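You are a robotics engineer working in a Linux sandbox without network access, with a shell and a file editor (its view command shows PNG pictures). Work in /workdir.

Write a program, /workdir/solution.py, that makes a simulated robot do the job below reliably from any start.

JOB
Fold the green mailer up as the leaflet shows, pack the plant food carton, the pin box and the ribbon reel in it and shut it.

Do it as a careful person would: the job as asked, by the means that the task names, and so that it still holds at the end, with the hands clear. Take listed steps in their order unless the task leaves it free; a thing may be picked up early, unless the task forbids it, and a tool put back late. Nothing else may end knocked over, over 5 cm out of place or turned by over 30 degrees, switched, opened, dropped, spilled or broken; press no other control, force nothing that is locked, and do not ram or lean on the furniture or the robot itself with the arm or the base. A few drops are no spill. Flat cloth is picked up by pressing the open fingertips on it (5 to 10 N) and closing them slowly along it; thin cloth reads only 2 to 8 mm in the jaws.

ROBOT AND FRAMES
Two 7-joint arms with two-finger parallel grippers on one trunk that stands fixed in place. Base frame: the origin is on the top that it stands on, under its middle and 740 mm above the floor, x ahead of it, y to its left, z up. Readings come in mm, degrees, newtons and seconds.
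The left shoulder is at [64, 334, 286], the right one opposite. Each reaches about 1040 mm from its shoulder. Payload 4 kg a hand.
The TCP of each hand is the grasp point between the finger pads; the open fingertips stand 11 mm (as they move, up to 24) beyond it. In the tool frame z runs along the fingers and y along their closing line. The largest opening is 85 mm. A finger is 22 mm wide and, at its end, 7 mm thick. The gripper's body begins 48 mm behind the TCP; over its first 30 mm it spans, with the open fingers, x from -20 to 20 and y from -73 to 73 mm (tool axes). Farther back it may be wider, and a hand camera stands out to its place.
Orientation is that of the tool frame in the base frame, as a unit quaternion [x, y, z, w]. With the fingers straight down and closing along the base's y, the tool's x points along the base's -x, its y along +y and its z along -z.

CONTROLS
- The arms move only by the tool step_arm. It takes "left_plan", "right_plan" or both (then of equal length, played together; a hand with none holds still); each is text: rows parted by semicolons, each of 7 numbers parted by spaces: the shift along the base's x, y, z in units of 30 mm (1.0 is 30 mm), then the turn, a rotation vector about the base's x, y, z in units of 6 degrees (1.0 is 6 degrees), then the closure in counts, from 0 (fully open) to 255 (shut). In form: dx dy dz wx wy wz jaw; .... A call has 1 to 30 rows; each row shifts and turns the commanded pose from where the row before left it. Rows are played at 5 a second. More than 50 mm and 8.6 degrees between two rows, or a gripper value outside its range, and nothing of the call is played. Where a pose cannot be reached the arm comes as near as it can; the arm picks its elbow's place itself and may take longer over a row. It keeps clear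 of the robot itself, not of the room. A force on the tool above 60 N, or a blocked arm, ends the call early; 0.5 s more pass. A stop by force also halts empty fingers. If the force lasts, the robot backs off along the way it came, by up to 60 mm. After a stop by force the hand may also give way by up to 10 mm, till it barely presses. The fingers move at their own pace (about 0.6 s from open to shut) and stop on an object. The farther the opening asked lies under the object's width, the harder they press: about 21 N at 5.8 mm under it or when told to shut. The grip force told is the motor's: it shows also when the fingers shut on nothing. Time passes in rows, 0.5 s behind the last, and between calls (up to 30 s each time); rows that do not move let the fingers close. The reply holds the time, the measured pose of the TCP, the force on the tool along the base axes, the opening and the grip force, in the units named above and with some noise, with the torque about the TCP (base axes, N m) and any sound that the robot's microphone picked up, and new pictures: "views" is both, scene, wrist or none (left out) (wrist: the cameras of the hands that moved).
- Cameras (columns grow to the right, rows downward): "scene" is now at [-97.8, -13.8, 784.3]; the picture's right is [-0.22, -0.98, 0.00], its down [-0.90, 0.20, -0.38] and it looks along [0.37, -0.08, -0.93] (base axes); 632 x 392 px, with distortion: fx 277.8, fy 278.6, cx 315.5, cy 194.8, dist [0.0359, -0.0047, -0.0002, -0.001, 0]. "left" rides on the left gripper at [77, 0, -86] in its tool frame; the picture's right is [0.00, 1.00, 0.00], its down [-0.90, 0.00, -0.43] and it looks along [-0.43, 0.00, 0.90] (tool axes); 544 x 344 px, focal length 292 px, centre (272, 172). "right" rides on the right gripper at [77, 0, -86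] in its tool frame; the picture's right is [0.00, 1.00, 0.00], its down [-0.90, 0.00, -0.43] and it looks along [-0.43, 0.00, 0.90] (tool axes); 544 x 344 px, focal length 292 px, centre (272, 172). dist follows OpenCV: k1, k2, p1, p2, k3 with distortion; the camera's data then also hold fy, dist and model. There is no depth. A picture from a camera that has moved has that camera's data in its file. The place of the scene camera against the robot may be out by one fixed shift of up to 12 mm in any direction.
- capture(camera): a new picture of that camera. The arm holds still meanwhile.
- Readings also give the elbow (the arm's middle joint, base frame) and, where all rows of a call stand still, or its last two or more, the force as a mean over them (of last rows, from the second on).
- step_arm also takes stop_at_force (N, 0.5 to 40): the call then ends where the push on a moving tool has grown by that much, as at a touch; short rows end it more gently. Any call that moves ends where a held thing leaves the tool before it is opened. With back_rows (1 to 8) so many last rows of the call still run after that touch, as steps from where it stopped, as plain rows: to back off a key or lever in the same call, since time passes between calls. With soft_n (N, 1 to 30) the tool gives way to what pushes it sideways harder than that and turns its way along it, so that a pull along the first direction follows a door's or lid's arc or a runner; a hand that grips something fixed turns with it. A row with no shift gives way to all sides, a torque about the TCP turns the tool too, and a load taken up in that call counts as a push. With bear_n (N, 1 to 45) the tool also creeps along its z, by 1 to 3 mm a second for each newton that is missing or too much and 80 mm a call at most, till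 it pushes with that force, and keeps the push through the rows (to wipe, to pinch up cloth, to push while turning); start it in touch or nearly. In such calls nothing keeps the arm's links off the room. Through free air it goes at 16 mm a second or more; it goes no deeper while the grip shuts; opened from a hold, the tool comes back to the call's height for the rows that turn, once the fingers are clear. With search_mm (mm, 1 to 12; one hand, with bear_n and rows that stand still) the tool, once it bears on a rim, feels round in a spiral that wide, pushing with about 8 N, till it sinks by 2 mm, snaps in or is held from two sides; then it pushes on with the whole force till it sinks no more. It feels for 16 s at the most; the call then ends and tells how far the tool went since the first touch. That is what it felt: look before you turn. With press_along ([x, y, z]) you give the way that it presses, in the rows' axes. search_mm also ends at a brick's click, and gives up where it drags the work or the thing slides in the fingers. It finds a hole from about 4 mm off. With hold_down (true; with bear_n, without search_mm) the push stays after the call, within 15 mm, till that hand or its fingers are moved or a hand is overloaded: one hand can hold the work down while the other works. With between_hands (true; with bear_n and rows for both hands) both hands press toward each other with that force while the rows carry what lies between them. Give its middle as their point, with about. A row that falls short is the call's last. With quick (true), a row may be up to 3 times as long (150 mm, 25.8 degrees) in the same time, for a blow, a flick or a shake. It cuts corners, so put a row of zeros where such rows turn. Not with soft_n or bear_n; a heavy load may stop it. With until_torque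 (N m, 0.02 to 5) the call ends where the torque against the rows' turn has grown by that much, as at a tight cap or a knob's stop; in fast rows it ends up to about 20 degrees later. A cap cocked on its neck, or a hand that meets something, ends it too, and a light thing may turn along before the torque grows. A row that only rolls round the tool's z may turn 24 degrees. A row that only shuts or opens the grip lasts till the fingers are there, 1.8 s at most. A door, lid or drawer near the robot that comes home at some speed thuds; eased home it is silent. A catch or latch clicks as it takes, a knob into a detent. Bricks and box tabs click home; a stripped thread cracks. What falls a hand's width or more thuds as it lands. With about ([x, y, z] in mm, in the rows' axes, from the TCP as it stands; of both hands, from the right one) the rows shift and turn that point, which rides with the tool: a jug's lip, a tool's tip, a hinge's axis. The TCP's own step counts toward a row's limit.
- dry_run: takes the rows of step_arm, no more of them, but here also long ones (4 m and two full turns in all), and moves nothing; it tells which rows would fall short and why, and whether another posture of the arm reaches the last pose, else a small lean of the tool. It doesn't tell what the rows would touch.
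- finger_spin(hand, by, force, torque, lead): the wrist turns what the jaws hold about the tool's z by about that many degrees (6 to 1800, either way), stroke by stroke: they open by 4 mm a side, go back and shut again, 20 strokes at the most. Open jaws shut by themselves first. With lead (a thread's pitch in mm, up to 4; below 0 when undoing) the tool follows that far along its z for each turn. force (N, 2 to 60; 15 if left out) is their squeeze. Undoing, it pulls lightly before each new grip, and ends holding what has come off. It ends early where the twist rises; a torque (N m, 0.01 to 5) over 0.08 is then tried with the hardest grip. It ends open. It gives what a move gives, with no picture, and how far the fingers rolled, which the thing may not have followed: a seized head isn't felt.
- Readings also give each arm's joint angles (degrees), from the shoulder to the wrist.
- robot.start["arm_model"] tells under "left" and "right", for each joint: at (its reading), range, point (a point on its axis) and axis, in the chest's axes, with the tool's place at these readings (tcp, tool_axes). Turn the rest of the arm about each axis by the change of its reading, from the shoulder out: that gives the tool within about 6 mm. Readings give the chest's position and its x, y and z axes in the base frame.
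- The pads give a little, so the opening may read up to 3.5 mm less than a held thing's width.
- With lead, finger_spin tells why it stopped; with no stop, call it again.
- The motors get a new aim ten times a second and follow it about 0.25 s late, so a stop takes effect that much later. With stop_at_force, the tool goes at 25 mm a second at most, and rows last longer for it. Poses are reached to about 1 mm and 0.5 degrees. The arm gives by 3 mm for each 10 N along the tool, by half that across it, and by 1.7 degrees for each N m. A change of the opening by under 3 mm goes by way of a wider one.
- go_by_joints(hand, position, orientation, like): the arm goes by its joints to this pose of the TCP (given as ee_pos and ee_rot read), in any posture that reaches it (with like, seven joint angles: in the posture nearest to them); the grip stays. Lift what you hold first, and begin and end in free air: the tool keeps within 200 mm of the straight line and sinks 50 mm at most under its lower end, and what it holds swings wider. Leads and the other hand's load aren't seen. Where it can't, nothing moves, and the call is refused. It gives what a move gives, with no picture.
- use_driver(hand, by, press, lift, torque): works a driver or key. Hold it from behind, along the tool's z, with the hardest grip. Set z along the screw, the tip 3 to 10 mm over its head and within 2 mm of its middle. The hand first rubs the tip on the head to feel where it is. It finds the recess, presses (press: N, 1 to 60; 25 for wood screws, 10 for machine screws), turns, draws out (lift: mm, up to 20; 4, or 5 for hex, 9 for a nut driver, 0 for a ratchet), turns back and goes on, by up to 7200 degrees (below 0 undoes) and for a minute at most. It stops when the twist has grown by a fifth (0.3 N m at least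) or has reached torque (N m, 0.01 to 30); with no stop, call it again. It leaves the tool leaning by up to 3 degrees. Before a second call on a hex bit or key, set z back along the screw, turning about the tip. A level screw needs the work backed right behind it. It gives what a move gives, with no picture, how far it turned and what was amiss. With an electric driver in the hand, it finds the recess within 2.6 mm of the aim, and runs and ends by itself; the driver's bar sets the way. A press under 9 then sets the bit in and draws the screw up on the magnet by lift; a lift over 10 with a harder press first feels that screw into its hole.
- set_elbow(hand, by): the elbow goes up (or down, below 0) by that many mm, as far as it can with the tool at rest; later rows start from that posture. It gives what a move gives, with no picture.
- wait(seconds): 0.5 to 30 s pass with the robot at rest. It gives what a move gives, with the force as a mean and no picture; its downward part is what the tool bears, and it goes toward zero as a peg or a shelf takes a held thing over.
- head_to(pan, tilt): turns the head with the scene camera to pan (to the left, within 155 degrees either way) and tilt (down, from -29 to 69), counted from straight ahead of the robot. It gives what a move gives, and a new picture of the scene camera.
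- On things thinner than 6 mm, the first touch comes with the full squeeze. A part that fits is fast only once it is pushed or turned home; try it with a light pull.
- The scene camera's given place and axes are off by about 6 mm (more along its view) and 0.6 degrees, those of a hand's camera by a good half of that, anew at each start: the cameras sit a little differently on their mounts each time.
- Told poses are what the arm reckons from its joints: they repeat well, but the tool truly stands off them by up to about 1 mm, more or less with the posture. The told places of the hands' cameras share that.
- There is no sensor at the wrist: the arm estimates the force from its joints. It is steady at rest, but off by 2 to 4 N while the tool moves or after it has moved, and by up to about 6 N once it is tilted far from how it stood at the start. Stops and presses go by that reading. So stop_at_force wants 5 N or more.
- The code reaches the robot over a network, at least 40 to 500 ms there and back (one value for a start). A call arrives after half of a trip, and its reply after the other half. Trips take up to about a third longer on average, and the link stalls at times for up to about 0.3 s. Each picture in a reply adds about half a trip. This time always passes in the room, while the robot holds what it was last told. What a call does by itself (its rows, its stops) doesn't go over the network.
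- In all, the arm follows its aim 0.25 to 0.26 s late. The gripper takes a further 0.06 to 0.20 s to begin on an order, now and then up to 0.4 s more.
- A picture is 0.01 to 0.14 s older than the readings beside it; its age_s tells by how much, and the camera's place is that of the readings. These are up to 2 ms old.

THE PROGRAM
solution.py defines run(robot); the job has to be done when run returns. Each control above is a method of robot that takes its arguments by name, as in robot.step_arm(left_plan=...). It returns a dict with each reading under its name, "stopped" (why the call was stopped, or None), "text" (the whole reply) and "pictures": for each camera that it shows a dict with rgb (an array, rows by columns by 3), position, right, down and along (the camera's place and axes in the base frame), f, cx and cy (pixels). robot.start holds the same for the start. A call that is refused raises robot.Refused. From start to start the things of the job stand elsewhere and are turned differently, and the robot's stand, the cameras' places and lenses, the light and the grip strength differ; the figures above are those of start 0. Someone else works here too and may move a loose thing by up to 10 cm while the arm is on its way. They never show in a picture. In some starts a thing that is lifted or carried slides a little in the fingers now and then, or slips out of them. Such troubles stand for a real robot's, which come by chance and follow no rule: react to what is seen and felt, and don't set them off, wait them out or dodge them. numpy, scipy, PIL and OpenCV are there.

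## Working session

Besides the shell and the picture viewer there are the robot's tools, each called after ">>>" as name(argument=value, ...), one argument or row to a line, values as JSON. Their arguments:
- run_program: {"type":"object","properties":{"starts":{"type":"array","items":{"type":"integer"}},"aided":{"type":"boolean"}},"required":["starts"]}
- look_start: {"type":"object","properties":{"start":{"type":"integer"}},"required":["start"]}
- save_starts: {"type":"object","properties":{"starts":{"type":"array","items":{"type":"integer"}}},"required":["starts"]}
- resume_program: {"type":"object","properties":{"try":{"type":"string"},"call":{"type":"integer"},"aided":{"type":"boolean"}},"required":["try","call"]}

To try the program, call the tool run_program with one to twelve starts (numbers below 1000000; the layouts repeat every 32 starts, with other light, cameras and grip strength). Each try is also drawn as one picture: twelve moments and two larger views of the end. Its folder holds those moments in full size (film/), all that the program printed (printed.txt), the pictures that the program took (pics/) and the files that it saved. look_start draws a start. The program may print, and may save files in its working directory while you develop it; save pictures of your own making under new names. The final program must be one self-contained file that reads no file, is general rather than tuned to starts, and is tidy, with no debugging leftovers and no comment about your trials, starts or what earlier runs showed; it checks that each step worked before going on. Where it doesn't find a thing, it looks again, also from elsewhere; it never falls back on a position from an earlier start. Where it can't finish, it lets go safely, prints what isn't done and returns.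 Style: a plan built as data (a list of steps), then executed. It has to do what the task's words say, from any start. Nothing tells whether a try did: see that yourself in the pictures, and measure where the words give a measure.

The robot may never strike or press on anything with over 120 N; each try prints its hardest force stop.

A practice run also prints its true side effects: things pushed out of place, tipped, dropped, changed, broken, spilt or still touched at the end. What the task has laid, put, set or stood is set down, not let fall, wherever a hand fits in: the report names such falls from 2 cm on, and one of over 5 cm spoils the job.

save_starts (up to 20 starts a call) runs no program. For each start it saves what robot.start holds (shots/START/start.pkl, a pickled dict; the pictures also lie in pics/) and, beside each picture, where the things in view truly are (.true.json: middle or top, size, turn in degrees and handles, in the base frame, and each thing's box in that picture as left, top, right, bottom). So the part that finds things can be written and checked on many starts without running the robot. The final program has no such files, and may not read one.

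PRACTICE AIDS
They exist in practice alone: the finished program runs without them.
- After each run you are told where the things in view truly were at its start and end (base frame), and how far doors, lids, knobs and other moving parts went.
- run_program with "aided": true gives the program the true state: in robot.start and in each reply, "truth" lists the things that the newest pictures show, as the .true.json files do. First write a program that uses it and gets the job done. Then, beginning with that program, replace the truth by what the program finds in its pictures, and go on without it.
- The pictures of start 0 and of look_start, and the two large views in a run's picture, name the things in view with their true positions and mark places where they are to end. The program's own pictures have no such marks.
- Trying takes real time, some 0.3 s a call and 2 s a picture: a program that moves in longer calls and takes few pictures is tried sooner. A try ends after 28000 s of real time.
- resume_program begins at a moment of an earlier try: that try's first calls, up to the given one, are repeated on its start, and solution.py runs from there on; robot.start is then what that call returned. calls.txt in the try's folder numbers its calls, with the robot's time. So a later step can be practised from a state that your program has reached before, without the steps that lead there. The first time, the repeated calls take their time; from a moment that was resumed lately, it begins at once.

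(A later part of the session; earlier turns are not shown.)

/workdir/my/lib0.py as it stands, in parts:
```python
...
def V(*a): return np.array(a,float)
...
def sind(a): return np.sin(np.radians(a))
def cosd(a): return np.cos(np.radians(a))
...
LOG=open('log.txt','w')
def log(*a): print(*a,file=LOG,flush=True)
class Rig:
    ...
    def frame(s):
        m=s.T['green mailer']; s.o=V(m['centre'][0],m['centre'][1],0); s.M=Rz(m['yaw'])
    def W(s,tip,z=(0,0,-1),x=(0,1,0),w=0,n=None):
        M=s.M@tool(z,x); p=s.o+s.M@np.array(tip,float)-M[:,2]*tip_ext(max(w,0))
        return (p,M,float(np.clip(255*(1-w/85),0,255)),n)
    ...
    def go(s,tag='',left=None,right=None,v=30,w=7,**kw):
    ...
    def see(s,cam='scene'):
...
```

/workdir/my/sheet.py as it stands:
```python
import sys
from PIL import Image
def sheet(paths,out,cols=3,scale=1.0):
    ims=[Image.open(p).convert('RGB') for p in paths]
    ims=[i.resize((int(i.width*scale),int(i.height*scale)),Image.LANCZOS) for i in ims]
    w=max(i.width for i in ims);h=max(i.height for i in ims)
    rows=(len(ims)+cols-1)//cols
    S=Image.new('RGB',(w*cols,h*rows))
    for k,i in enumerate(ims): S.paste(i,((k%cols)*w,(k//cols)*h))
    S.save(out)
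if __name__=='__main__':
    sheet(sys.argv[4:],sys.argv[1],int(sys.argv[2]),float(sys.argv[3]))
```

>>> run_program(
  starts=[25],
  aided=true,
)

```text
start 25: the program ran to its end; ended at 58 s after 38 calls; force stops 0; side effects: sample box back is still touched; picture: runs/008_start25/film.png
truly, at the start (base frame, mm): green mailer middle [291.0, 86.0, 2.0], turned 111.0 degrees; plant food carton middle [134.0, -206.0, 8.0], turned 102.0 degrees; green mailer inside top [287.0, 85.0, 3.0], turned 111.0 degrees; pin box middle [342.0, 364.0, 8.0], turned 156.0 degrees; ribbon reel middle [75.0, 231.0, 8.0], turned 146.0 degrees; green mailer left front ear middle [416.0, 11.0, 2.0], turned to -0.0 degrees (shut 90.0, open 0.0); green mailer left outer wall middle [337.0, -33.0, 2.0], turned to -0.0 degrees (shut 90.0, open 0.0); green mailer front wall middle [376.0, 119.0, 2.0], turned to 0.0 degrees (shut 90.0, open 0.0); green mailer left wall top middle [350.0, -69.0, 2.0], turned to 0.0 degrees (shut 90.0, open 0.0); green mailer left inner wall middle [364.0, -103.0, 2.0], turned to 0.0 degrees (shut 90.0, open 0.0); green mailer left back ear middle [249.0, -53.0, 2.0], turned to 0.0 degrees (shut 90.0, open 0.0); green mailer back wall middle [206.0, 54.0, 2.0], turned to -0.0 degrees (shut 90.0, open 0.0); green mailer right front ear middle [334.0, 226.0, 2.0], turned to -0.0 degrees (shut 90.0, open 0.0); green mailer right outer wall middle [245.0, 206.0, 2.0], turned to -0.0 degrees (shut 90.0, open 0.0); green mailer left lid wing middle [161.0, -78.0, 2.0], turned to 0.0 degrees (shut 90.0, open 0.0); green mailer right back ear middle [166.0, 162.0, 2.0], turned to 0.0 degrees (shut 90.0, open 0.0)
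truly, at the end (base frame, mm): green mailer middle [291.0, 86.0, 2.0], turned 111.0 degrees; plant food carton middle [134.0, -206.0, 8.0], turned 102.0 degrees; green mailer inside top [287.0, 85.0, 3.0], turned 111.0 degrees; pin box middle [342.0, 364.0, 8.0], turned 156.0 degrees; ribbon reel middle [75.0, 231.0, 8.0], turned 146.0 degrees; green mailer back wall middle [206.0, 54.0, 2.0], turned to 0.0 degrees (shut 90.0, open 0.0); green mailer right back ear middle [166.0, 162.0, 2.0], turned to 0.1 degrees (shut 90.0, open 0.0); green mailer lid middle [122.0, 22.0, 2.0], turned to 0.0 degrees (shut 90.0, open 0.0); green mailer right front ear middle [334.0, 226.0, 2.0], turned to -0.0 degrees (shut 90.0, open 0.0); green mailer right lid wing middle [84.0, 123.0, 2.0], turned to 0.1 degrees (shut 90.0, open 0.0); green mailer right outer wall middle [245.0, 206.0, 2.0], turned to 0.3 degrees (shut 90.0, open 0.0); green mailer left back ear middle [248.0, -53.0, 2.0], turned to 0.1 degrees (shut 90.0, open 0.0); green mailer right wall top middle [232.0, 241.0, 2.0], turned to -0.0 degrees (shut 90.0, open 0.0); green mailer left lid wing middle [161.0, -78.0, 2.0], turned to 0.1 degrees (shut 90.0, open 0.0); green mailer tuck flap middle [42.0, -8.0, 2.0], turned to -0.0 degrees (shut 90.0, open 0.0); green mailer left outer wall middle [336.0, -33.0, 2.0], turned to 0.2 degrees (shut 90.0, open 0.0)
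truly, parts that move: green mailer left front ear turns from 90 (shut) to 0 (open) degrees: -0 at the start, -0 to -0 on the way, -0 at the end; green mailer left outer wall turns from 90 (shut) to 0 (open) degrees: -0 at the start, -0 to 0.2 on the way, 0.2 at the end; green mailer front wall turns from 90 (shut) to 0 (open) degrees: 0 at the start, 0 to 2.1 on the way, 1 at the end; green mailer left wall top turns from 90 (shut) to 0 (open) degrees: 0 at the start, 0 to 0 on the way, 0 at the end; green mailer left inner wall turns from 90 (shut) to 0 (open) degrees: 0 at the start, 0 to 0 on the way, 0 at the end; green mailer left back ear turns from 90 (shut) to 0 (open) degrees: 0 at the start, 0 to 0.1 on the way, 0.1 at the end; green mailer back wall turns from 90 (shut) to 0 (open) degrees: -0 at the start, -0 to 3.9 on the way, 0 at the end; green mailer right front ear turns from 90 (shut) to 0 (open) degrees: -0 at the start, -0 to -0 on the way, -0 at the end
```

```bash
cd /workdir; d=$(ls -d runs/*/ | tail -1); cat $d/log.txt
```

```text
1 above t=5.2 | l tip[60.5, -189.7, 200.4] e[0.4, 0.2, 0.4] F[0, 0, 1] w0 | r tip[31.0, 90.2, 149.9] e[1.0, 0.2, -0.1] F[-1, 1, 2] w80  
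2 down t=7.3 | l tip[29.7, -140.6, 20.3] e[-0.4, -0.5, 0.3] F[1, -1, -1] w0 | r tip[30.9, 90.6, 15.2] e[0.9, 0.5, 0.2] F[1, 2, 0] w80  
3 touch t=10.2 | r tip[32.5, 90.4, 2.6] e[2.6, 0.4, 8.6] F[-2, 5, 21] w82  
--- yface
4 pre t=12.0 | l tip[29.8, -141.2, -2.2] e[-0.2, -0.2, 0.3] F[-1, 1, 1] w0  
5 in t=13.7 | l tip[29.7, -131.5, -0.9] e[-0.3, -2.4, 1.6] F[1, -3, 1] w0  
6 in t=14.9 | l tip[29.8, -130.9, -0.9] e[-0.1, -5.2, 1.6] F[1, -9, 0] w0  
7 up t=16.8 | l tip[29.8, -130.2, 11.3] e[-0.2, -5.8, 0.9] F[0, -8, 0] w0  
8 SEE [291.0, 86.0, 5.0] yaw 111.0 tilt 3 BW=3 FW=2 
9 back t=18.5 | l tip[30.0, -147.4, 15.0] e[-0.0, -0.4, -0.0] F[-1, 1, 0] w0  
10 SEE [291.0, 86.0, 2.0] yaw 111.0 tilt 0 FW=1 
--- xface
11 pre t=23.1 | l tip[29.6, -145.3, -2.2] e[-0.3, -0.3, 0.3] F[0, 1, -1] w0  
12 in t=24.5 | l tip[29.8, -136.5, -1.0] e[-0.2, -3.3, 1.5] F[1, -6, 0] w0  
13 in t=25.6 | l tip[29.5, -136.3, -0.7] e[-0.4, -6.4, 1.8] F[1, -11, 0] w0  
14 up t=27.5 | l tip[29.7, -135.6, 12.3] e[-0.3, -7.0, 1.9] F[3, -11, -1] w0  
15 SEE [291.0, 86.0, 5.0] yaw 111.0 tilt 4 BW=4 FW=2 
16 back t=29.3 | l tip[29.7, -151.4, 15.6] e[-0.3, -0.4, 0.6] F[-1, 2, 0] w0  
17 SEE [291.0, 86.0, 2.0] yaw 111.0 tilt 0 FW=1 
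--- pad5
18 pre t=33.9 | l tip[30.0, -104.4, 1.0] e[0.0, -0.4, 0.8] F[0, 1, 0] w60  
19 in t=35.4 | l tip[28.8, -94.8, 2.2] e[-1.1, -2.6, 2.0] F[1, -5, 2] w60  
20 in t=36.4 | l tip[28.7, -94.4, 2.2] e[-1.2, -5.6, 1.8] F[1, -9, 0] w61  
21 up t=38.3 | l tip[28.7, -93.5, 15.6] e[-1.2, -6.0, 2.2] F[1, -9, -2] w61  
22 SEE [291.0, 86.0, 5.0] yaw 111.0 tilt 4 BW=4 FW=2 
23 back t=40.2 | l tip[29.8, -110.6, 19.4] e[-0.2, -0.6, 1.2] F[0, -1, -1] w60  
24 SEE [291.0, 86.0, 2.0] yaw 111.0 tilt 0 FW=1 
--- pad15
25 pre t=42.8 | l tip[29.5, -105.7, 7.1] e[-0.6, -0.7, 0.5] F[1, 1, 0] w60  
26 in t=44.3 | l tip[29.2, -95.5, 8.0] e[-0.9, -2.3, 1.4] F[1, -3, 2] w60  
27 in t=45.3 | l tip[29.0, -95.0, 8.0] e[-0.9, -5.2, 1.3] F[1, -8, 1] w61  
28 up t=47.2 | l tip[29.3, -94.4, 21.3] e[-0.7, -5.9, 1.7] F[-1, -8, -2] w61  
29 SEE [291.0, 86.0, 5.0] yaw 111.0 tilt 4 BW=4 FW=2 
30 back t=49.0 | l tip[29.3, -111.7, 25.1] e[-0.7, -0.7, 0.5] F[-1, 1, 0] w60  
31 SEE [291.0, 86.0, 2.0] yaw 111.0 tilt 0 FW=1 
--- pad30
32 pre t=51.5 | l tip[30.0, -108.2, 16.3] e[-0.0, -0.2, 0.8] F[-1, 0, -1] w60  
33 in t=53.0 | l tip[29.0, -97.9, 17.1] e[-1.0, -1.9, 1.6] F[0, -3, 2] w60  
34 in t=54.1 | l tip[29.0, -97.6, 17.1] e[-1.0, -4.7, 1.5] F[-2, -7, 1] w61  
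35 up t=56.0 | l tip[29.0, -96.6, 29.5] e[-0.9, -5.1, 1.0] F[0, -7, -2] w61  
36 SEE [291.0, 86.0, 5.0] yaw 111.0 tilt 4 BW=4 FW=2 
37 back t=57.8 | l tip[29.3, -114.6, 34.4] e[-0.7, -0.6, 0.9] F[-1, 0, -2] w60  
38 SEE [291.0, 86.0, 2.0] yaw 111.0 tilt 0 FW=1 
```

```bash
cd /workdir; cat > my/e2.py <<'E'
def run(robot):
    g=Rig(robot); g.frame(); W=g.W
    zh=(0,-sind(8),-cosd(8)); xh=(0,1,0)
    g.go('above',left=[W((60,-190,200),x=(0,-1,0))],right=[W((20,45,150),zh,xh,w=80)])
    g.go('down',left=[W((30,-150,20),x=(0,-1,0))],right=[W((20,42,15),zh,xh,w=80)])
    g.go('touch',right=[W((20,42,-5),zh,xh,w=80,n=8)])
    def L(y,z,n=None,t=0): return W((30,y-11*cosd(t),z-11*sind(t)),z=(0,sind(t),-cosd(t)),x=(0,-1,0),n=n)
    z0=-2;over=6;r=69-over
    g.go('pre',left=[L(-140,20),L(-134,z0,5),L(-125.5+over,z0,4)]+[L(-56.5-r*cosd(a),z0+r*sind(a)) for a in range(2,13,2)]); g.see()
    g.go('up',left=[L(-56.5-r*cosd(a),z0+r*sind(a)) for a in range(15,26,3)]); g.see()
    def A(a,r,t=0): return L(-56.5-r*cosd(a)-1.5*sind(a),1.5+r*sind(a)-1.5*cosd(a),t=t)
    prev=25
    for a in(30,60,90,105,120):
        t=min(25,a/3)
        g.go('to%d'%a,left=[A(b,55,t) for b in range(prev,a+1,5)]); g.see()
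        g.go('back',left=[A(b,55,t) for b in range(a,max(a-61,14),-5)]+([L(-140,12)] if a<70 else [])); g.see()
        robot.wait(seconds=5); g.see()
        prev=max(a-60,15)
        if a<70: g.go('in',left=[L(-135,0),L(-120,0,3),A(10,60)])
    robot.wait(seconds=30); g.see()
    g.see('left');g.see('right')
E
cat my/lib0.py my/e2.py > solution.py
```

```text
(no output)
```

>>> run_program(
  starts=[25],
  aided=true,
)

```text
start 25: the program ran to its end; ended at 115 s after 43 calls; force stops 0; side effects: sample box is still touched; sample box front is still touched; picture: runs/009_start25/film.png
truly, at the start (base frame, mm): green mailer middle [291.0, 86.0, 2.0], turned 111.0 degrees; plant food carton middle [134.0, -206.0, 8.0], turned 102.0 degrees; green mailer inside top [287.0, 85.0, 3.0], turned 111.0 degrees; pin box middle [342.0, 364.0, 8.0], turned 156.0 degrees; ribbon reel middle [75.0, 231.0, 8.0], turned 146.0 degrees; green mailer left front ear middle [416.0, 11.0, 2.0], turned to -0.0 degrees (shut 90.0, open 0.0); green mailer left outer wall middle [337.0, -33.0, 2.0], turned to -0.0 degrees (shut 90.0, open 0.0); green mailer front wall middle [376.0, 119.0, 2.0], turned to 0.0 degrees (shut 90.0, open 0.0); green mailer left wall top middle [350.0, -69.0, 2.0], turned to 0.0 degrees (shut 90.0, open 0.0); green mailer left inner wall middle [364.0, -103.0, 2.0], turned to 0.0 degrees (shut 90.0, open 0.0); green mailer left back ear middle [249.0, -53.0, 2.0], turned to 0.0 degrees (shut 90.0, open 0.0); green mailer back wall middle [206.0, 54.0, 2.0], turned to -0.0 degrees (shut 90.0, open 0.0); green mailer right front ear middle [334.0, 226.0, 2.0], turned to -0.0 degrees (shut 90.0, open 0.0); green mailer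 right outer wall middle [245.0, 206.0, 2.0], turned to -0.0 degrees (shut 90.0, open 0.0); green mailer left lid wing middle [161.0, -78.0, 2.0], turned to 0.0 degrees (shut 90.0, open 0.0); green mailer right back ear middle [166.0, 162.0, 2.0], turned to 0.0 degrees (shut 90.0, open 0.0)
truly, at the end (base frame, mm): green mailer middle [290.0, 87.0, 2.0], turned 111.0 degrees; plant food carton middle [134.0, -206.0, 8.0], turned 102.0 degrees; green mailer inside top [286.0, 86.0, 3.0], turned 111.0 degrees; pin box middle [342.0, 364.0, 8.0], turned 156.0 degrees; ribbon reel middle [75.0, 231.0, 8.0], turned 146.0 degrees; green mailer back wall middle [204.0, 55.0, 2.0], turned to 0.0 degrees (shut 90.0, open 0.0); green mailer front wall middle [359.0, 113.0, 31.0], turned to 59.8 degrees (shut 90.0, open 0.0); green mailer right front ear middle [317.0, 221.0, 30.0], turned to 0.0 degrees (shut 90.0, open 0.0); green mailer right back ear middle [165.0, 163.0, 2.0], turned to 0.3 degrees (shut 90.0, open 0.0); green mailer right outer wall middle [244.0, 207.0, 2.0], turned to 0.5 degrees (shut 90.0, open 0.0); green mailer lid middle [121.0, 23.0, 2.0], turned to -0.0 degrees (shut 90.0, open 0.0); green mailer left back ear middle [247.0, -52.0, 2.0], turned to 0.1 degrees (shut 90.0, open 0.0); green mailer right wall top middle [231.0, 242.0, 2.0], turned to -0.1 degrees (shut 90.0, open 0.0); green mailer left front ear middle [399.0, 6.0, 30.0], turned to 0.0 degrees (shut 90.0, open 0.0); green mailer left outer wall middle [335.0, -32.0, 2.0], turned to 0.5 degrees (shut 90.0, open 0.0); green mailer right lid wing middle [83.0, 124.0, 2.0], turned to 0.0 degrees (shut 90.0, open 0.0)
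truly, parts that move: green mailer left front ear turns from 90 (shut) to 0 (open) degrees: -0 at the start, -0 to -0 on the way, 0 at the end; green mailer left outer wall turns from 90 (shut) to 0 (open) degrees: -0 at the start, -0 to 0.9 on the way, 0.5 at the end; green mailer front wall turns from 90 (shut) to 0 (open) degrees: 0 at the start, 0 to 117.1 on the way, 59.8 at the end; green mailer left wall top turns from 90 (shut) to 0 (open) degrees: 0 at the start, 0 to 0 on the way, 0 at the end; green mailer left inner wall turns from 90 (shut) to 0 (open) degrees: 0 at the start, 0 to 0 on the way, 0 at the end; green mailer left back ear turns from 90 (shut) to 0 (open) degrees: 0 at the start, 0 to 0.1 on the way, 0.1 at the end; green mailer back wall turns from 90 (shut) to 0 (open) degrees: -0 at the start, -0 to 6 on the way, 0 at the end; green mailer right front ear turns from 90 (shut) to 0 (open) degrees: -0 at the start, -0 to -0 on the way, 0 at the end
```

```bash
cd /workdir; d=$(ls -d runs/*/ | tail -1); cat $d/log.txt;  python3 my/sheet.py my/a.png 3 1 $(ls $d/pics/*.png | tail -3)
```

```text
1 above t=5.2 | l tip[60.8, -191.0, 199.7] e[0.7, -1.0, -0.3] F[0, 0, 0] w0 | r tip[19.7, 45.2, 149.9] e[-0.3, 0.3, -0.2] F[1, 3, 0] w80  
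2 down t=7.3 | l tip[31.1, -151.0, 19.3] e[1.1, -1.0, -0.7] F[1, -1, -1] w0 | r tip[20.1, 42.9, 15.2] e[0.1, 1.0, 0.1] F[0, 1, 1] w80  
3 touch t=10.1 | r tip[20.6, 42.5, 3.9] e[0.6, 0.3, 8.4] F[-2, 5, 18] w81  
4 pre t=14.0 | l tip[31.6, -135.8, 11.5] e[1.7, -6.3, 0.4] F[1, -9, -2] w0  
5 SEE [291.0, 86.0, 4.0] yaw 111.0 tilt 3 BW=3 FW=3 
6 up t=15.8 | l tip[31.3, -134.1, 24.9] e[1.3, -8.5, 1.2] F[2, -13, 0] w0  
7 SEE [290.0, 86.0, 7.0] yaw 111.0 tilt 6 BW=6 FW=6 ROW=1 LOW=1 
8 to30 t=17.3 | l tip[31.2, -129.2, 28.1] e[1.4, -12.7, 2.5] F[2, -17, 0] w0  
9 SEE [287.0, 85.0, 7.0] yaw 111.0 tilt 5 BW=5 FW=12 ROW=1 LOW=1 
10 back t=19.5 | l tip[31.4, -152.0, 11.8] e[1.3, -1.1, -0.2] F[0, 1, 0] w0  
11 SEE [289.0, 86.0, 2.0] yaw 111.0 tilt 0 
12 SEE [289.0, 86.0, 2.0] yaw 111.0 tilt 0 
13 in t=27.4 | l tip[31.2, -133.9, 11.3] e[1.3, -6.7, 0.8] F[2, -9, -1] w0  
14 to60 t=30.5 | l tip[31.4, -106.0, 49.5] e[1.5, -10.0, 5.0] F[2, -12, 8] w0  
15 SEE [287.0, 85.0, 2.0] yaw 111.0 tilt 0 FW=51 
16 back t=34.1 | l tip[31.4, -151.1, 11.3] e[1.4, -0.1, -0.7] F[0, 0, -1] w0  
17 SEE [288.0, 86.0, 2.0] yaw 111.0 tilt 0 FW=17 
18 SEE [289.0, 86.0, 2.0] yaw 111.0 tilt 0 FW=17 
19 in t=42.0 | l tip[30.9, -128.2, 10.2] e[0.9, -1.2, -0.3] F[0, -2, -1] w0  
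20 to90 t=46.5 | l tip[31.6, -70.9, 51.8] e[1.6, -2.8, 0.0] F[1, -5, 0] w0  
21 SEE [288.0, 86.0, 7.0] yaw 111.0 tilt 6 FW=77 BW=6 ROW=1 LOW=1 
22 back t=50.1 | l tip[31.1, -114.9, 22.3] e[1.1, -0.0, -0.8] F[0, 1, -1] w0  
23 SEE [289.0, 86.0, 2.0] yaw 111.0 tilt 0 FW=38 ROW=1 LOW=1 
24 SEE [289.0, 87.0, 2.0] yaw 111.0 tilt 0 FW=38 ROW=1 LOW=1 
25 to105 t=60.3 | l tip[31.1, -54.9, 50.5] e[1.2, -1.1, 0.2] F[0, -4, 0] w0  
26 SEE [289.0, 87.0, 3.0] yaw 111.0 tilt 1 FW=101 BW=1 ROW=1 
27 back t=63.9 | l tip[31.3, -107.2, 34.0] e[1.3, -0.7, -0.7] F[0, 1, 0] w0  
28 SEE [289.0, 87.0, 2.0] yaw 111.0 tilt 0 FW=50 
29 SEE [289.0, 87.0, 2.0] yaw 111.0 tilt 0 FW=50 
30 to120 t=73.9 | l tip[30.8, -40.9, 45.3] e[0.8, -0.6, 0.1] F[0, -2, 1] w0  
31 SEE [289.0, 87.0, 2.0] yaw 111.0 tilt 0 FW=117 
32 back t=77.5 | l tip[31.6, -95.6, 42.9] e[1.6, -0.2, -0.8] F[1, 2, 0] w0  
33 SEE [289.0, 87.0, 2.0] yaw 111.0 tilt 0 FW=60 
34 SEE [289.0, 87.0, 2.0] yaw 111.0 tilt 0 FW=60 
35 SEE [290.0, 87.0, 2.0] yaw 111.0 tilt 0 FW=60 
36 SEE [290.0, 87.0, 2.0] yaw 111.0 tilt 0 FW=60 
37 SEE [290.0, 87.0, 2.0] yaw 111.0 tilt 0 FW=60 
```

View /workdir/my/a.png

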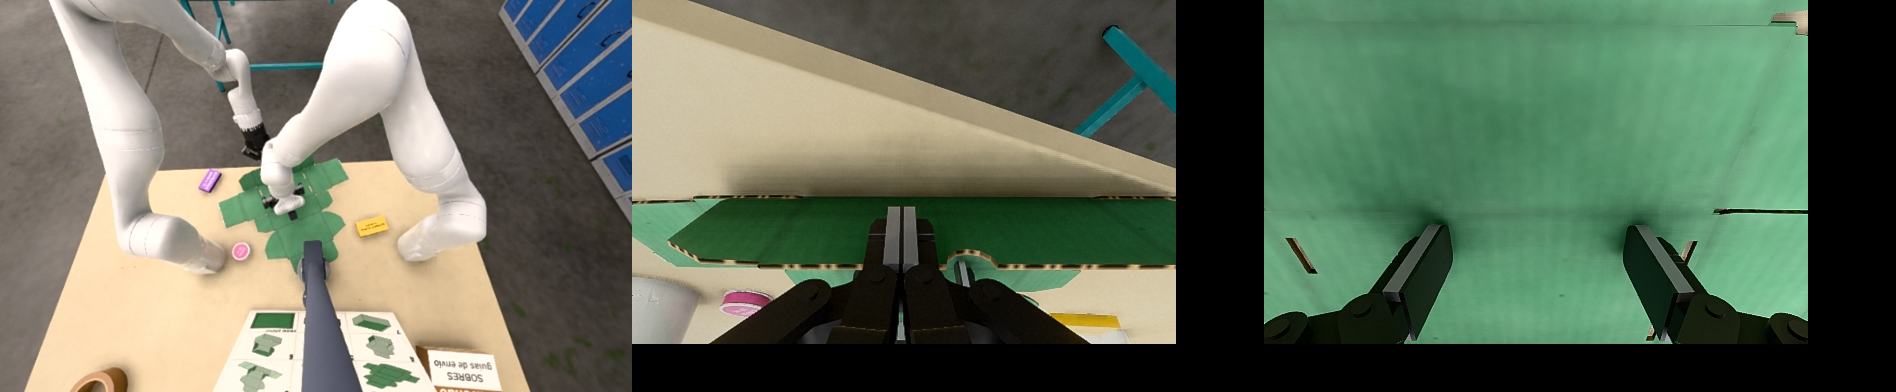

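```bash
cd /workdir; cat > my/e2.py <<'E'
def run(robot):
    g=Rig(robot); g.o=V(0,0,0); g.M=np.eye(3); g.see(); g.frame(); W=g.W
    def L(y,z,n=None,t=0): return W((30,y-11*cosd(t),z-11*sind(t)),z=(0,sind(t),-cosd(t)),x=(0,-1,0),n=n)
    def A(a,r,t=0): return L(-56.5-r*cosd(a)-1.5*sind(a),1.5+r*sind(a)-1.5*cosd(a),t=t)
    g.go('back',left=[L(-140,25,8,t=25)]); g.see()
    robot.wait(seconds=10); g.see()
    for a,hold in((140,0),(160,0),(160,15),(175,0)):
        a0=int(g.T['front wall']['now'])
        if a0<20: return
        g.go('to%d'%a,left=[A(a0-12,80,10)]+[A(b,55,25) for b in range(a0,a,7)]+[A(a,55,25)]); g.see()
        if hold: robot.wait(seconds=hold)
        g.go('back',left=[A(b,55,25) for b in range(a,24,-7)]+[L(-140,25,2,t=25)]); g.see()
        robot.wait(seconds=10); g.see()
    g.see('left');g.see('right')
E
cat my/lib0.py my/e2.py > solution.py
```

```text
(no output)
```

>>> resume_program(
  try="runs/009_start25",
  call=37,
  aided=true,
)

```text
start 25: the program ran to its end; ended at 192 s after 32 calls; force stops 0; side effects: sample box is still touched; picture: runs/010_start25/film.png
truly, at the start (base frame, mm): green mailer middle [291.0, 86.0, 2.0], turned 111.0 degrees; plant food carton middle [134.0, -206.0, 8.0], turned 102.0 degrees; green mailer inside top [287.0, 85.0, 3.0], turned 111.0 degrees; pin box middle [342.0, 364.0, 8.0], turned 156.0 degrees; ribbon reel middle [75.0, 231.0, 8.0], turned 146.0 degrees; green mailer left front ear middle [416.0, 11.0, 2.0], turned to -0.0 degrees (shut 90.0, open 0.0); green mailer left outer wall middle [337.0, -33.0, 2.0], turned to -0.0 degrees (shut 90.0, open 0.0); green mailer front wall middle [376.0, 119.0, 2.0], turned to 0.0 degrees (shut 90.0, open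 0.0); green mailer left wall top middle [350.0, -69.0, 2.0], turned to 0.0 degrees (shut 90.0, open 0.0); green mailer left inner wall middle [364.0, -103.0, 2.0], turned to 0.0 degrees (shut 90.0, open 0.0); green mailer left back ear middle [249.0, -53.0, 2.0], turned to 0.0 degrees (shut 90.0, open 0.0); green mailer back wall middle [206.0, 54.0, 2.0], turned to -0.0 degrees (shut 90.0, open 0.0); green mailer right front ear middle [334.0, 226.0, 2.0], turned to -0.0 degrees (shut 90.0, open 0.0); green mailer right outer wall middle [245.0, 206.0, 2.0], turned to -0.0 degrees (shut 90.0, open 0.0); green mailer left lid wing middle [161.0, -78.0, 2.0], turned to 0.0 degrees (shut 90.0, open 0.0); green mailer right back ear middle [166.0, 162.0, 2.0], turned to 0.0 degrees (shut 90.0, open 0.0)
truly, at the end (base frame, mm): green mailer middle [290.0, 87.0, 2.0], turned 111.0 degrees; plant food carton middle [134.0, -206.0, 8.0], turned 102.0 degrees; green mailer inside top [286.0, 86.0, 3.0], turned 111.0 degrees; pin box middle [342.0, 364.0, 8.0], turned 156.0 degrees; ribbon reel middle [75.0, 231.0, 8.0], turned 146.0 degrees; green mailer back wall middle [205.0, 55.0, 2.0], turned to 0.0 degrees (shut 90.0, open 0.0); green mailer front wall middle [340.0, 106.0, 36.0], turned to 94.9 degrees (shut 90.0, open 0.0); green mailer right back ear middle [165.0, 163.0, 2.0], turned to 0.3 degrees (shut 90.0, open 0.0); green mailer right outer wall middle [245.0, 207.0, 2.0], turned to 0.1 degrees (shut 90.0, open 0.0); green mailer right front ear middle [316.0, 214.0, 36.0], turned to -39.3 degrees (shut 90.0, open 0.0); green mailer lid middle [121.0, 24.0, 2.0], turned to -0.0 degrees (shut 90.0, open 0.0); green mailer left back ear middle [247.0, -52.0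, 2.0], turned to 0.1 degrees (shut 90.0, open 0.0); green mailer right wall top middle [231.0, 243.0, 2.0], turned to -0.1 degrees (shut 90.0, open 0.0); green mailer left outer wall middle [335.0, -32.0, 2.0], turned to 0.0 degrees (shut 90.0, open 0.0); green mailer right lid wing middle [83.0, 124.0, 2.0], turned to 0.0 degrees (shut 90.0, open 0.0); green mailer left front ear middle [394.0, 10.0, 36.0], turned to -39.3 degrees (shut 90.0, open 0.0)
truly, parts that move: green mailer left front ear turns from 90 (shut) to 0 (open) degrees: -0 at the start, -78.3 to -0 on the way, -39.3 at the end; green mailer left outer wall turns from 90 (shut) to 0 (open) degrees: -0 at the start, -0 to 0.9 on the way, 0 at the end; green mailer front wall turns from 90 (shut) to 0 (open) degrees: 0 at the start, 0 to 161.5 on the way, 94.9 at the end; green mailer left wall top turns from 90 (shut) to 0 (open) degrees: 0 at the start, 0 to 0 on the way, 0 at the end; green mailer left inner wall turns from 90 (shut) to 0 (open) degrees: 0 at the start, 0 to 0 on the way, 0 at the end; green mailer left back ear turns from 90 (shut) to 0 (open) degrees: 0 at the start, 0 to 0.1 on the way, 0.1 at the end; green mailer back wall turns from 90 (shut) to 0 (open) degrees: -0 at the start, -0 to 6 on the way, 0 at the end; green mailer right front ear turns from 90 (shut) to 0 (open) degrees: -0 at the start, -78.3 to -0 on the way, -39.3 at the end
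```

```bash
cd /workdir; d=$(ls -d runs/*/ | tail -1); cat $d/log.txt;  python3 my/sheet.py my/a.png 3 1 $(ls $d/pics/*.png | tail -3)
```

```text
1 SEE [289.0, 87.0, 2.0] yaw 111.0 tilt 0 FW=60 
2 back t=80.5 | l tip[30.1, -150.0, 21.3] e[0.1, 0.0, 0.9] F[-1, 0, 0] w0  
3 SEE [289.0, 87.0, 2.0] yaw 111.0 tilt 0 FW=60 
4 SEE [290.0, 87.0, 2.0] yaw 111.0 tilt 0 FW=60 
5 to140 t=96.2 | l tip[29.8, -27.0, 35.6] e[-0.2, -1.7, 2.2] F[1, -4, 3] w0  
6 SEE [290.0, 87.0, 2.0] yaw 111.0 tilt 0 FW=137 RFE=-3 LFE=-3 
7 back t=101.0 | l tip[30.3, -150.0, 20.7] e[0.3, -0.2, 0.2] F[-1, 0, -1] w0  
8 SEE [290.0, 87.0, 2.0] yaw 111.0 tilt 0 FW=71 RFE=-1 LFE=-1 
9 SEE [290.0, 87.0, 2.0] yaw 111.0 tilt 0 FW=71 RFE=-1 LFE=-1 
10 to160 t=116.7 | l tip[29.9, -19.3, 25.7] e[0.0, -4.0, 8.6] F[4, -9, 22] w0  
11 SEE [290.0, 87.0, 2.0] yaw 111.0 tilt 0 FW=150 RFE=-35 LFE=-35 
12 back t=122.2 | l tip[30.2, -149.1, 20.2] e[0.3, 0.8, -0.2] F[-1, 1, -1] w0  
13 SEE [290.0, 87.0, 2.0] yaw 111.0 tilt 0 FW=81 RFE=-23 LFE=-23 
14 SEE [290.0, 87.0, 2.0] yaw 111.0 tilt 0 FW=81 RFE=-23 LFE=-23 
15 to160 t=137.7 | l tip[30.0, -16.7, 21.9] e[0.1, -1.5, 4.8] F[1, -3, 11] w0  
16 SEE [290.0, 87.0, 2.0] yaw 111.0 tilt 0 FW=155 RFE=-56 LFE=-56 
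17 back t=158.8 | l tip[29.6, -149.2, 20.3] e[-0.4, 0.7, -0.1] F[0, 0, 0] w0  
18 SEE [290.0, 87.0, 2.0] yaw 111.0 tilt 0 FW=93 RFE=-34 LFE=-34 
19 SEE [290.0, 87.0, 2.0] yaw 111.0 tilt 0 FW=93 RFE=-34 LFE=-34 
20 to175 t=174.6 | l tip[29.7, -14.4, 16.9] e[-0.2, -2.5, 13.8] F[5, -3, 37] w0  
21 SEE [290.0, 87.0, 2.0] yaw 111.0 tilt 0 FW=162 RFE=-78 LFE=-78 
22 back t=180.4 | l tip[30.1, -150.1, 20.1] e[0.1, -0.2, -0.3] F[0, 1, -1] w0  
23 SEE [290.0, 87.0, 2.0] yaw 111.0 tilt 0 FW=95 RFE=-39 LFE=-39 
24 SEE [290.0, 87.0, 2.0] yaw 111.0 tilt 0 FW=95 RFE=-39 LFE=-39 
25 SEE [290.0, 87.0, 2.0] yaw 111.0 tilt 0 FW=95 RFE=-39 LFE=-39 
26 SEE [290.0, 87.0, 2.0] yaw 111.0 tilt 0 FW=95 RFE=-39 LFE=-39 
```

```bash
cd /workdir
sed -i 's/^def log(\*a): print(\*a/import time; T0=time.time()\ndef log(*a): print(f"[{time.time()-T0:.0f}]",*a/' my/lib0.py
cat > my/e2.py <<'E'
def run(robot):
    g=Rig(robot); g.o=V(0,0,0); g.M=np.eye(3); g.see(); g.frame(); W=g.W
    def L(y,z,n=None,t=0): return W((30,y-11*cosd(t),z-11*sind(t)),z=(0,sind(t),-cosd(t)),x=(0,-1,0),n=n)
    def A(a,r,t=0): return L(-56.5-r*cosd(a)-1.5*sind(a),1.5+r*sind(a)-1.5*cosd(a),t=t)
    for a,hold in((138,5),(138,10),(138,30),(138,60)):
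        a0=int(g.T['front wall']['now'])
        g.go('to%d'%a,left=[A(b,55,25) for b in range(a0,a,15)]+[A(a,55,25)])
        for i in range(0,hold,30): robot.wait(seconds=min(30,hold-i))
        g.see()
        g.go('back',left=[A(b,55,25) for b in range(a,50,-15)]); g.see()
    for a in (100,110):
        g.go('to%d'%a,left=[A(b,55,25) for b in range(60,a,15)]+[A(a,55,25)]);g.see()
        g.go('back',left=[A(b,55,25) for b in range(a,50,-15)]); g.see()
    robot.wait(seconds=30); g.see()
E
cat my/lib0.py my/e2.py > solution.py
```

```text
(no output)
```

>>> resume_program(
  try="runs/009_start25",
  call=37,
  aided=true,
)

```text
start 25: the program ran to its end; ended at 242 s after 32 calls; force stops 0; side effects: sample box is still touched; picture: runs/011_start25/film.png
truly, at the start (base frame, mm): green mailer middle [291.0, 86.0, 2.0], turned 111.0 degrees; plant food carton middle [134.0, -206.0, 8.0], turned 102.0 degrees; green mailer inside top [287.0, 85.0, 3.0], turned 111.0 degrees; pin box middle [342.0, 364.0, 8.0], turned 156.0 degrees; ribbon reel middle [75.0, 231.0, 8.0], turned 146.0 degrees; green mailer left front ear middle [416.0, 11.0, 2.0], turned to -0.0 degrees (shut 90.0, open 0.0); green mailer left outer wall middle [337.0, -33.0, 2.0], turned to -0.0 degrees (shut 90.0, open 0.0); green mailer front wall middle [376.0, 119.0, 2.0], turned to 0.0 degrees (shut 90.0, open 0.0); green mailer left wall top middle [350.0, -69.0, 2.0], turned to 0.0 degrees (shut 90.0, open 0.0); green mailer left inner wall middle [364.0, -103.0, 2.0], turned to 0.0 degrees (shut 90.0, open 0.0); green mailer left back ear middle [249.0, -53.0, 2.0], turned to 0.0 degrees (shut 90.0, open 0.0); green mailer back wall middle [206.0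, 54.0, 2.0], turned to -0.0 degrees (shut 90.0, open 0.0); green mailer right front ear middle [334.0, 226.0, 2.0], turned to -0.0 degrees (shut 90.0, open 0.0); green mailer right outer wall middle [245.0, 206.0, 2.0], turned to -0.0 degrees (shut 90.0, open 0.0); green mailer left lid wing middle [161.0, -78.0, 2.0], turned to 0.0 degrees (shut 90.0, open 0.0); green mailer right back ear middle [166.0, 162.0, 2.0], turned to 0.0 degrees (shut 90.0, open 0.0)
truly, at the end (base frame, mm): green mailer middle [290.0, 87.0, 2.0], turned 111.0 degrees; plant food carton middle [134.0, -206.0, 8.0], turned 102.0 degrees; green mailer inside top [286.0, 86.0, 3.0], turned 111.0 degrees; pin box middle [342.0, 364.0, 8.0], turned 156.0 degrees; ribbon reel middle [75.0, 231.0, 8.0], turned 146.0 degrees; green mailer back wall middle [204.0, 55.0, 2.0], turned to 0.0 degrees (shut 90.0, open 0.0); green mailer front wall middle [348.0, 109.0, 35.0], turned to 80.6 degrees (shut 90.0, open 0.0); green mailer right front ear middle [307.0, 217.0, 34.0], turned to -1.2 degrees (shut 90.0, open 0.0); green mailer right back ear middle [165.0, 163.0, 2.0], turned to 0.2 degrees (shut 90.0, open 0.0); green mailer right outer wall middle [244.0, 207.0, 2.0], turned to 0.1 degrees (shut 90.0, open 0.0); green mailer lid middle [121.0, 23.0, 2.0], turned to -0.0 degrees (shut 90.0, open 0.0); green mailer left back ear middle [247.0, -52.0, 2.0], turned to 0.1 degrees (shut 90.0, open 0.0); green mailer right wall top middle [231.0, 243.0, 2.0], turned to -0.1 degrees (shut 90.0, open 0.0); green mailer left outer wall middle [335.0, -32.0, 2.0], turned to 0.0 degrees (shut 90.0, open 0.0); green mailer left front ear middle [389.0, 2.0, 34.0], turned to -1.2 degrees (shut 90.0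, open 0.0); green mailer right lid wing middle [83.0, 124.0, 2.0], turned to 0.0 degrees (shut 90.0, open 0.0)
truly, parts that move: green mailer left front ear turns from 90 (shut) to 0 (open) degrees: -0 at the start, -2.4 to -0 on the way, -1.2 at the end; green mailer left outer wall turns from 90 (shut) to 0 (open) degrees: -0 at the start, -0 to 0.5 on the way, 0 at the end; green mailer front wall turns from 90 (shut) to 0 (open) degrees: 0 at the start, 0 to 135.7 on the way, 80.6 at the end; green mailer left wall top turns from 90 (shut) to 0 (open) degrees: 0 at the start, 0 to 0 on the way, 0 at the end; green mailer left inner wall turns from 90 (shut) to 0 (open) degrees: 0 at the start, 0 to 0 on the way, 0 at the end; green mailer left back ear turns from 90 (shut) to 0 (open) degrees: 0 at the start, 0 to 0.1 on the way, 0.1 at the end; green mailer back wall turns from 90 (shut) to 0 (open) degrees: -0 at the start, -0 to 0.2 on the way, 0 at the end; green mailer right front ear turns from 90 (shut) to 0 (open) degrees: -0 at the start, -2.4 to -0 on the way, -1.2 at the end
```

```bash
cd /workdir; d=$(ls -d runs/*/ | tail -1); cat $d/log.txt
```

```text
[2] 1 SEE [289.0, 87.0, 2.0] yaw 111.0 tilt 0 FW=60 
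[5] 2 to138 t=80.3 | l tip[29.6, -27.7, 36.6] e[-0.5, -1.1, 1.8] F[1, -5, 1] w0  
[13] 3 SEE [289.0, 87.0, 2.0] yaw 111.0 tilt 0 FW=135 RFE=-2 LFE=-2 
[16] 4 back t=88.1 | l tip[30.8, -92.6, 45.2] e[0.6, 0.0, -0.1] F[-1, 1, -1] w0  
[17] 5 SEE [289.0, 87.0, 2.0] yaw 111.0 tilt 0 FW=79 RFE=-1 LFE=-1 
[20] 6 to138 t=90.1 | l tip[29.6, -28.2, 36.2] e[-0.4, -1.6, 1.4] F[-1, -4, 2] w0  
[33] 7 SEE [289.0, 87.0, 2.0] yaw 111.0 tilt 0 FW=136 RFE=-2 LFE=-2 
[36] 8 back t=102.9 | l tip[30.4, -92.2, 45.2] e[0.2, 0.4, -0.1] F[-1, 0, 0] w0  
[37] 9 SEE [289.0, 87.0, 2.0] yaw 111.0 tilt 0 FW=80 RFE=-1 LFE=-1 
[40] 10 to138 t=104.9 | l tip[29.6, -27.5, 35.9] e[-0.5, -0.9, 1.1] F[0, -4, 1] w0  
[76] 11 SEE [289.0, 87.0, 2.0] yaw 111.0 tilt 0 FW=136 RFE=-2 LFE=-2 
[79] 12 back t=137.9 | l tip[30.6, -92.2, 44.8] e[0.5, 0.4, -0.5] F[0, 1, -1] w0  
[80] 13 SEE [289.0, 87.0, 2.0] yaw 111.0 tilt 0 FW=81 RFE=-1 LFE=-1 
[82] 14 to138 t=139.9 | l tip[29.9, -27.5, 36.1] e[-0.1, -0.9, 1.3] F[1, -4, 1] w0  
[157] 15 SEE [289.0, 87.0, 2.0] yaw 111.0 tilt 0 FW=136 RFE=-2 LFE=-2 
[160] 16 back t=203.4 | l tip[30.0, -92.2, 45.2] e[-0.1, 0.4, -0.1] F[0, 2, -2] w0  
[162] 17 SEE [289.0, 87.0, 2.0] yaw 111.0 tilt 0 FW=81 RFE=-1 LFE=-1 
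[165] 18 to100 t=205.2 | l tip[30.0, -57.6, 51.1] e[-0.1, 0.8, -0.2] F[1, -1, -1] w0  
[166] 19 SEE [289.0, 87.0, 2.0] yaw 111.0 tilt 0 FW=100 RFE=-1 LFE=-1 
[168] 20 back t=207.0 | l tip[29.8, -98.5, 41.2] e[-0.2, 0.6, 0.2] F[0, 1, 0] w0  
[170] 21 SEE [289.0, 87.0, 2.0] yaw 111.0 tilt 0 FW=81 RFE=-1 LFE=-1 
[172] 22 to110 t=208.9 | l tip[30.4, -48.7, 49.2] e[0.3, 0.3, 0.1] F[-1, -2, -1] w0  
[174] 23 SEE [289.0, 87.0, 2.0] yaw 111.0 tilt 0 FW=110 RFE=-1 LFE=-1 
[176] 24 back t=210.7 | l tip[30.8, -91.0, 46.5] e[0.7, -0.1, 0.3] F[-1, 2, -1] w0  
[177] 25 SEE [289.0, 87.0, 2.0] yaw 111.0 tilt 0 FW=81 RFE=-1 LFE=-1 
[215] 26 SEE [290.0, 87.0, 2.0] yaw 111.0 tilt 0 FW=81 RFE=-1 LFE=-1 
```

```bash
cd /workdir
cat > my/tab.py <<'E'
import pickle,json,numpy as np,cv2
def proj(p,P):
    P=P-p['position'];z=P@p['along'];x=P@p['right']/z;y=P@p['down']/z
    k1,k2,p1,p2,k3=p.get('dist',[0]*5);r2=x*x+y*y;f=1+k1*r2+k2*r2**2+k3*r2**3
    xd=x*f+2*p1*x*y+p2*(r2+2*x*x);yd=y*f+p1*(r2+2*y*y)+2*p2*x*y
    u=xd*p['f']+p['cx'];v=yd*p.get('fy',p['f'])+p['cy'];bad=(z<=0)|(r2>2.2)
    u[bad]=-1;v[bad]=-1
    return u.astype('f'),v.astype('f')
ims=[]
for s in range(32):
    d=pickle.load(open(f'shots/{s}/start.pkl','rb'));p=d['pictures']['scene']
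    Y,X=np.meshgrid(np.arange(750,-750,-5.),np.arange(750,-250,-5.))
    o=cv2.remap(p['rgb'][...,::-1].copy(),*proj(p,np.stack([X,Y,0*X],-1)),cv2.INTER_LINEAR)
    for x in (0,200,400,600): cv2.line(o,(0,(750-x)//5),(300,(750-x)//5),(0,0,255),1)
    cv2.line(o,(150,0),(150,200),(0,0,255),1)
    cv2.putText(o,str(s),(3,20),0,0.7,(255,255,0),2);ims.append(o)
A=[0,1,2,3,5,9,12,13,16,18,19,23,25,27,30,31];B=[s for s in range(32) if s not in A]
ims=[ims[s] for s in A]+[ims[0]*0]*2+[ims[s] for s in B]+[ims[0]*0]*2
cv2.imwrite('my/a.png',np.vstack([np.hstack(ims[i:i+6]) for i in range(0,36,6)]))
E
python3 my/tab.py
```

```text
(no output)
```

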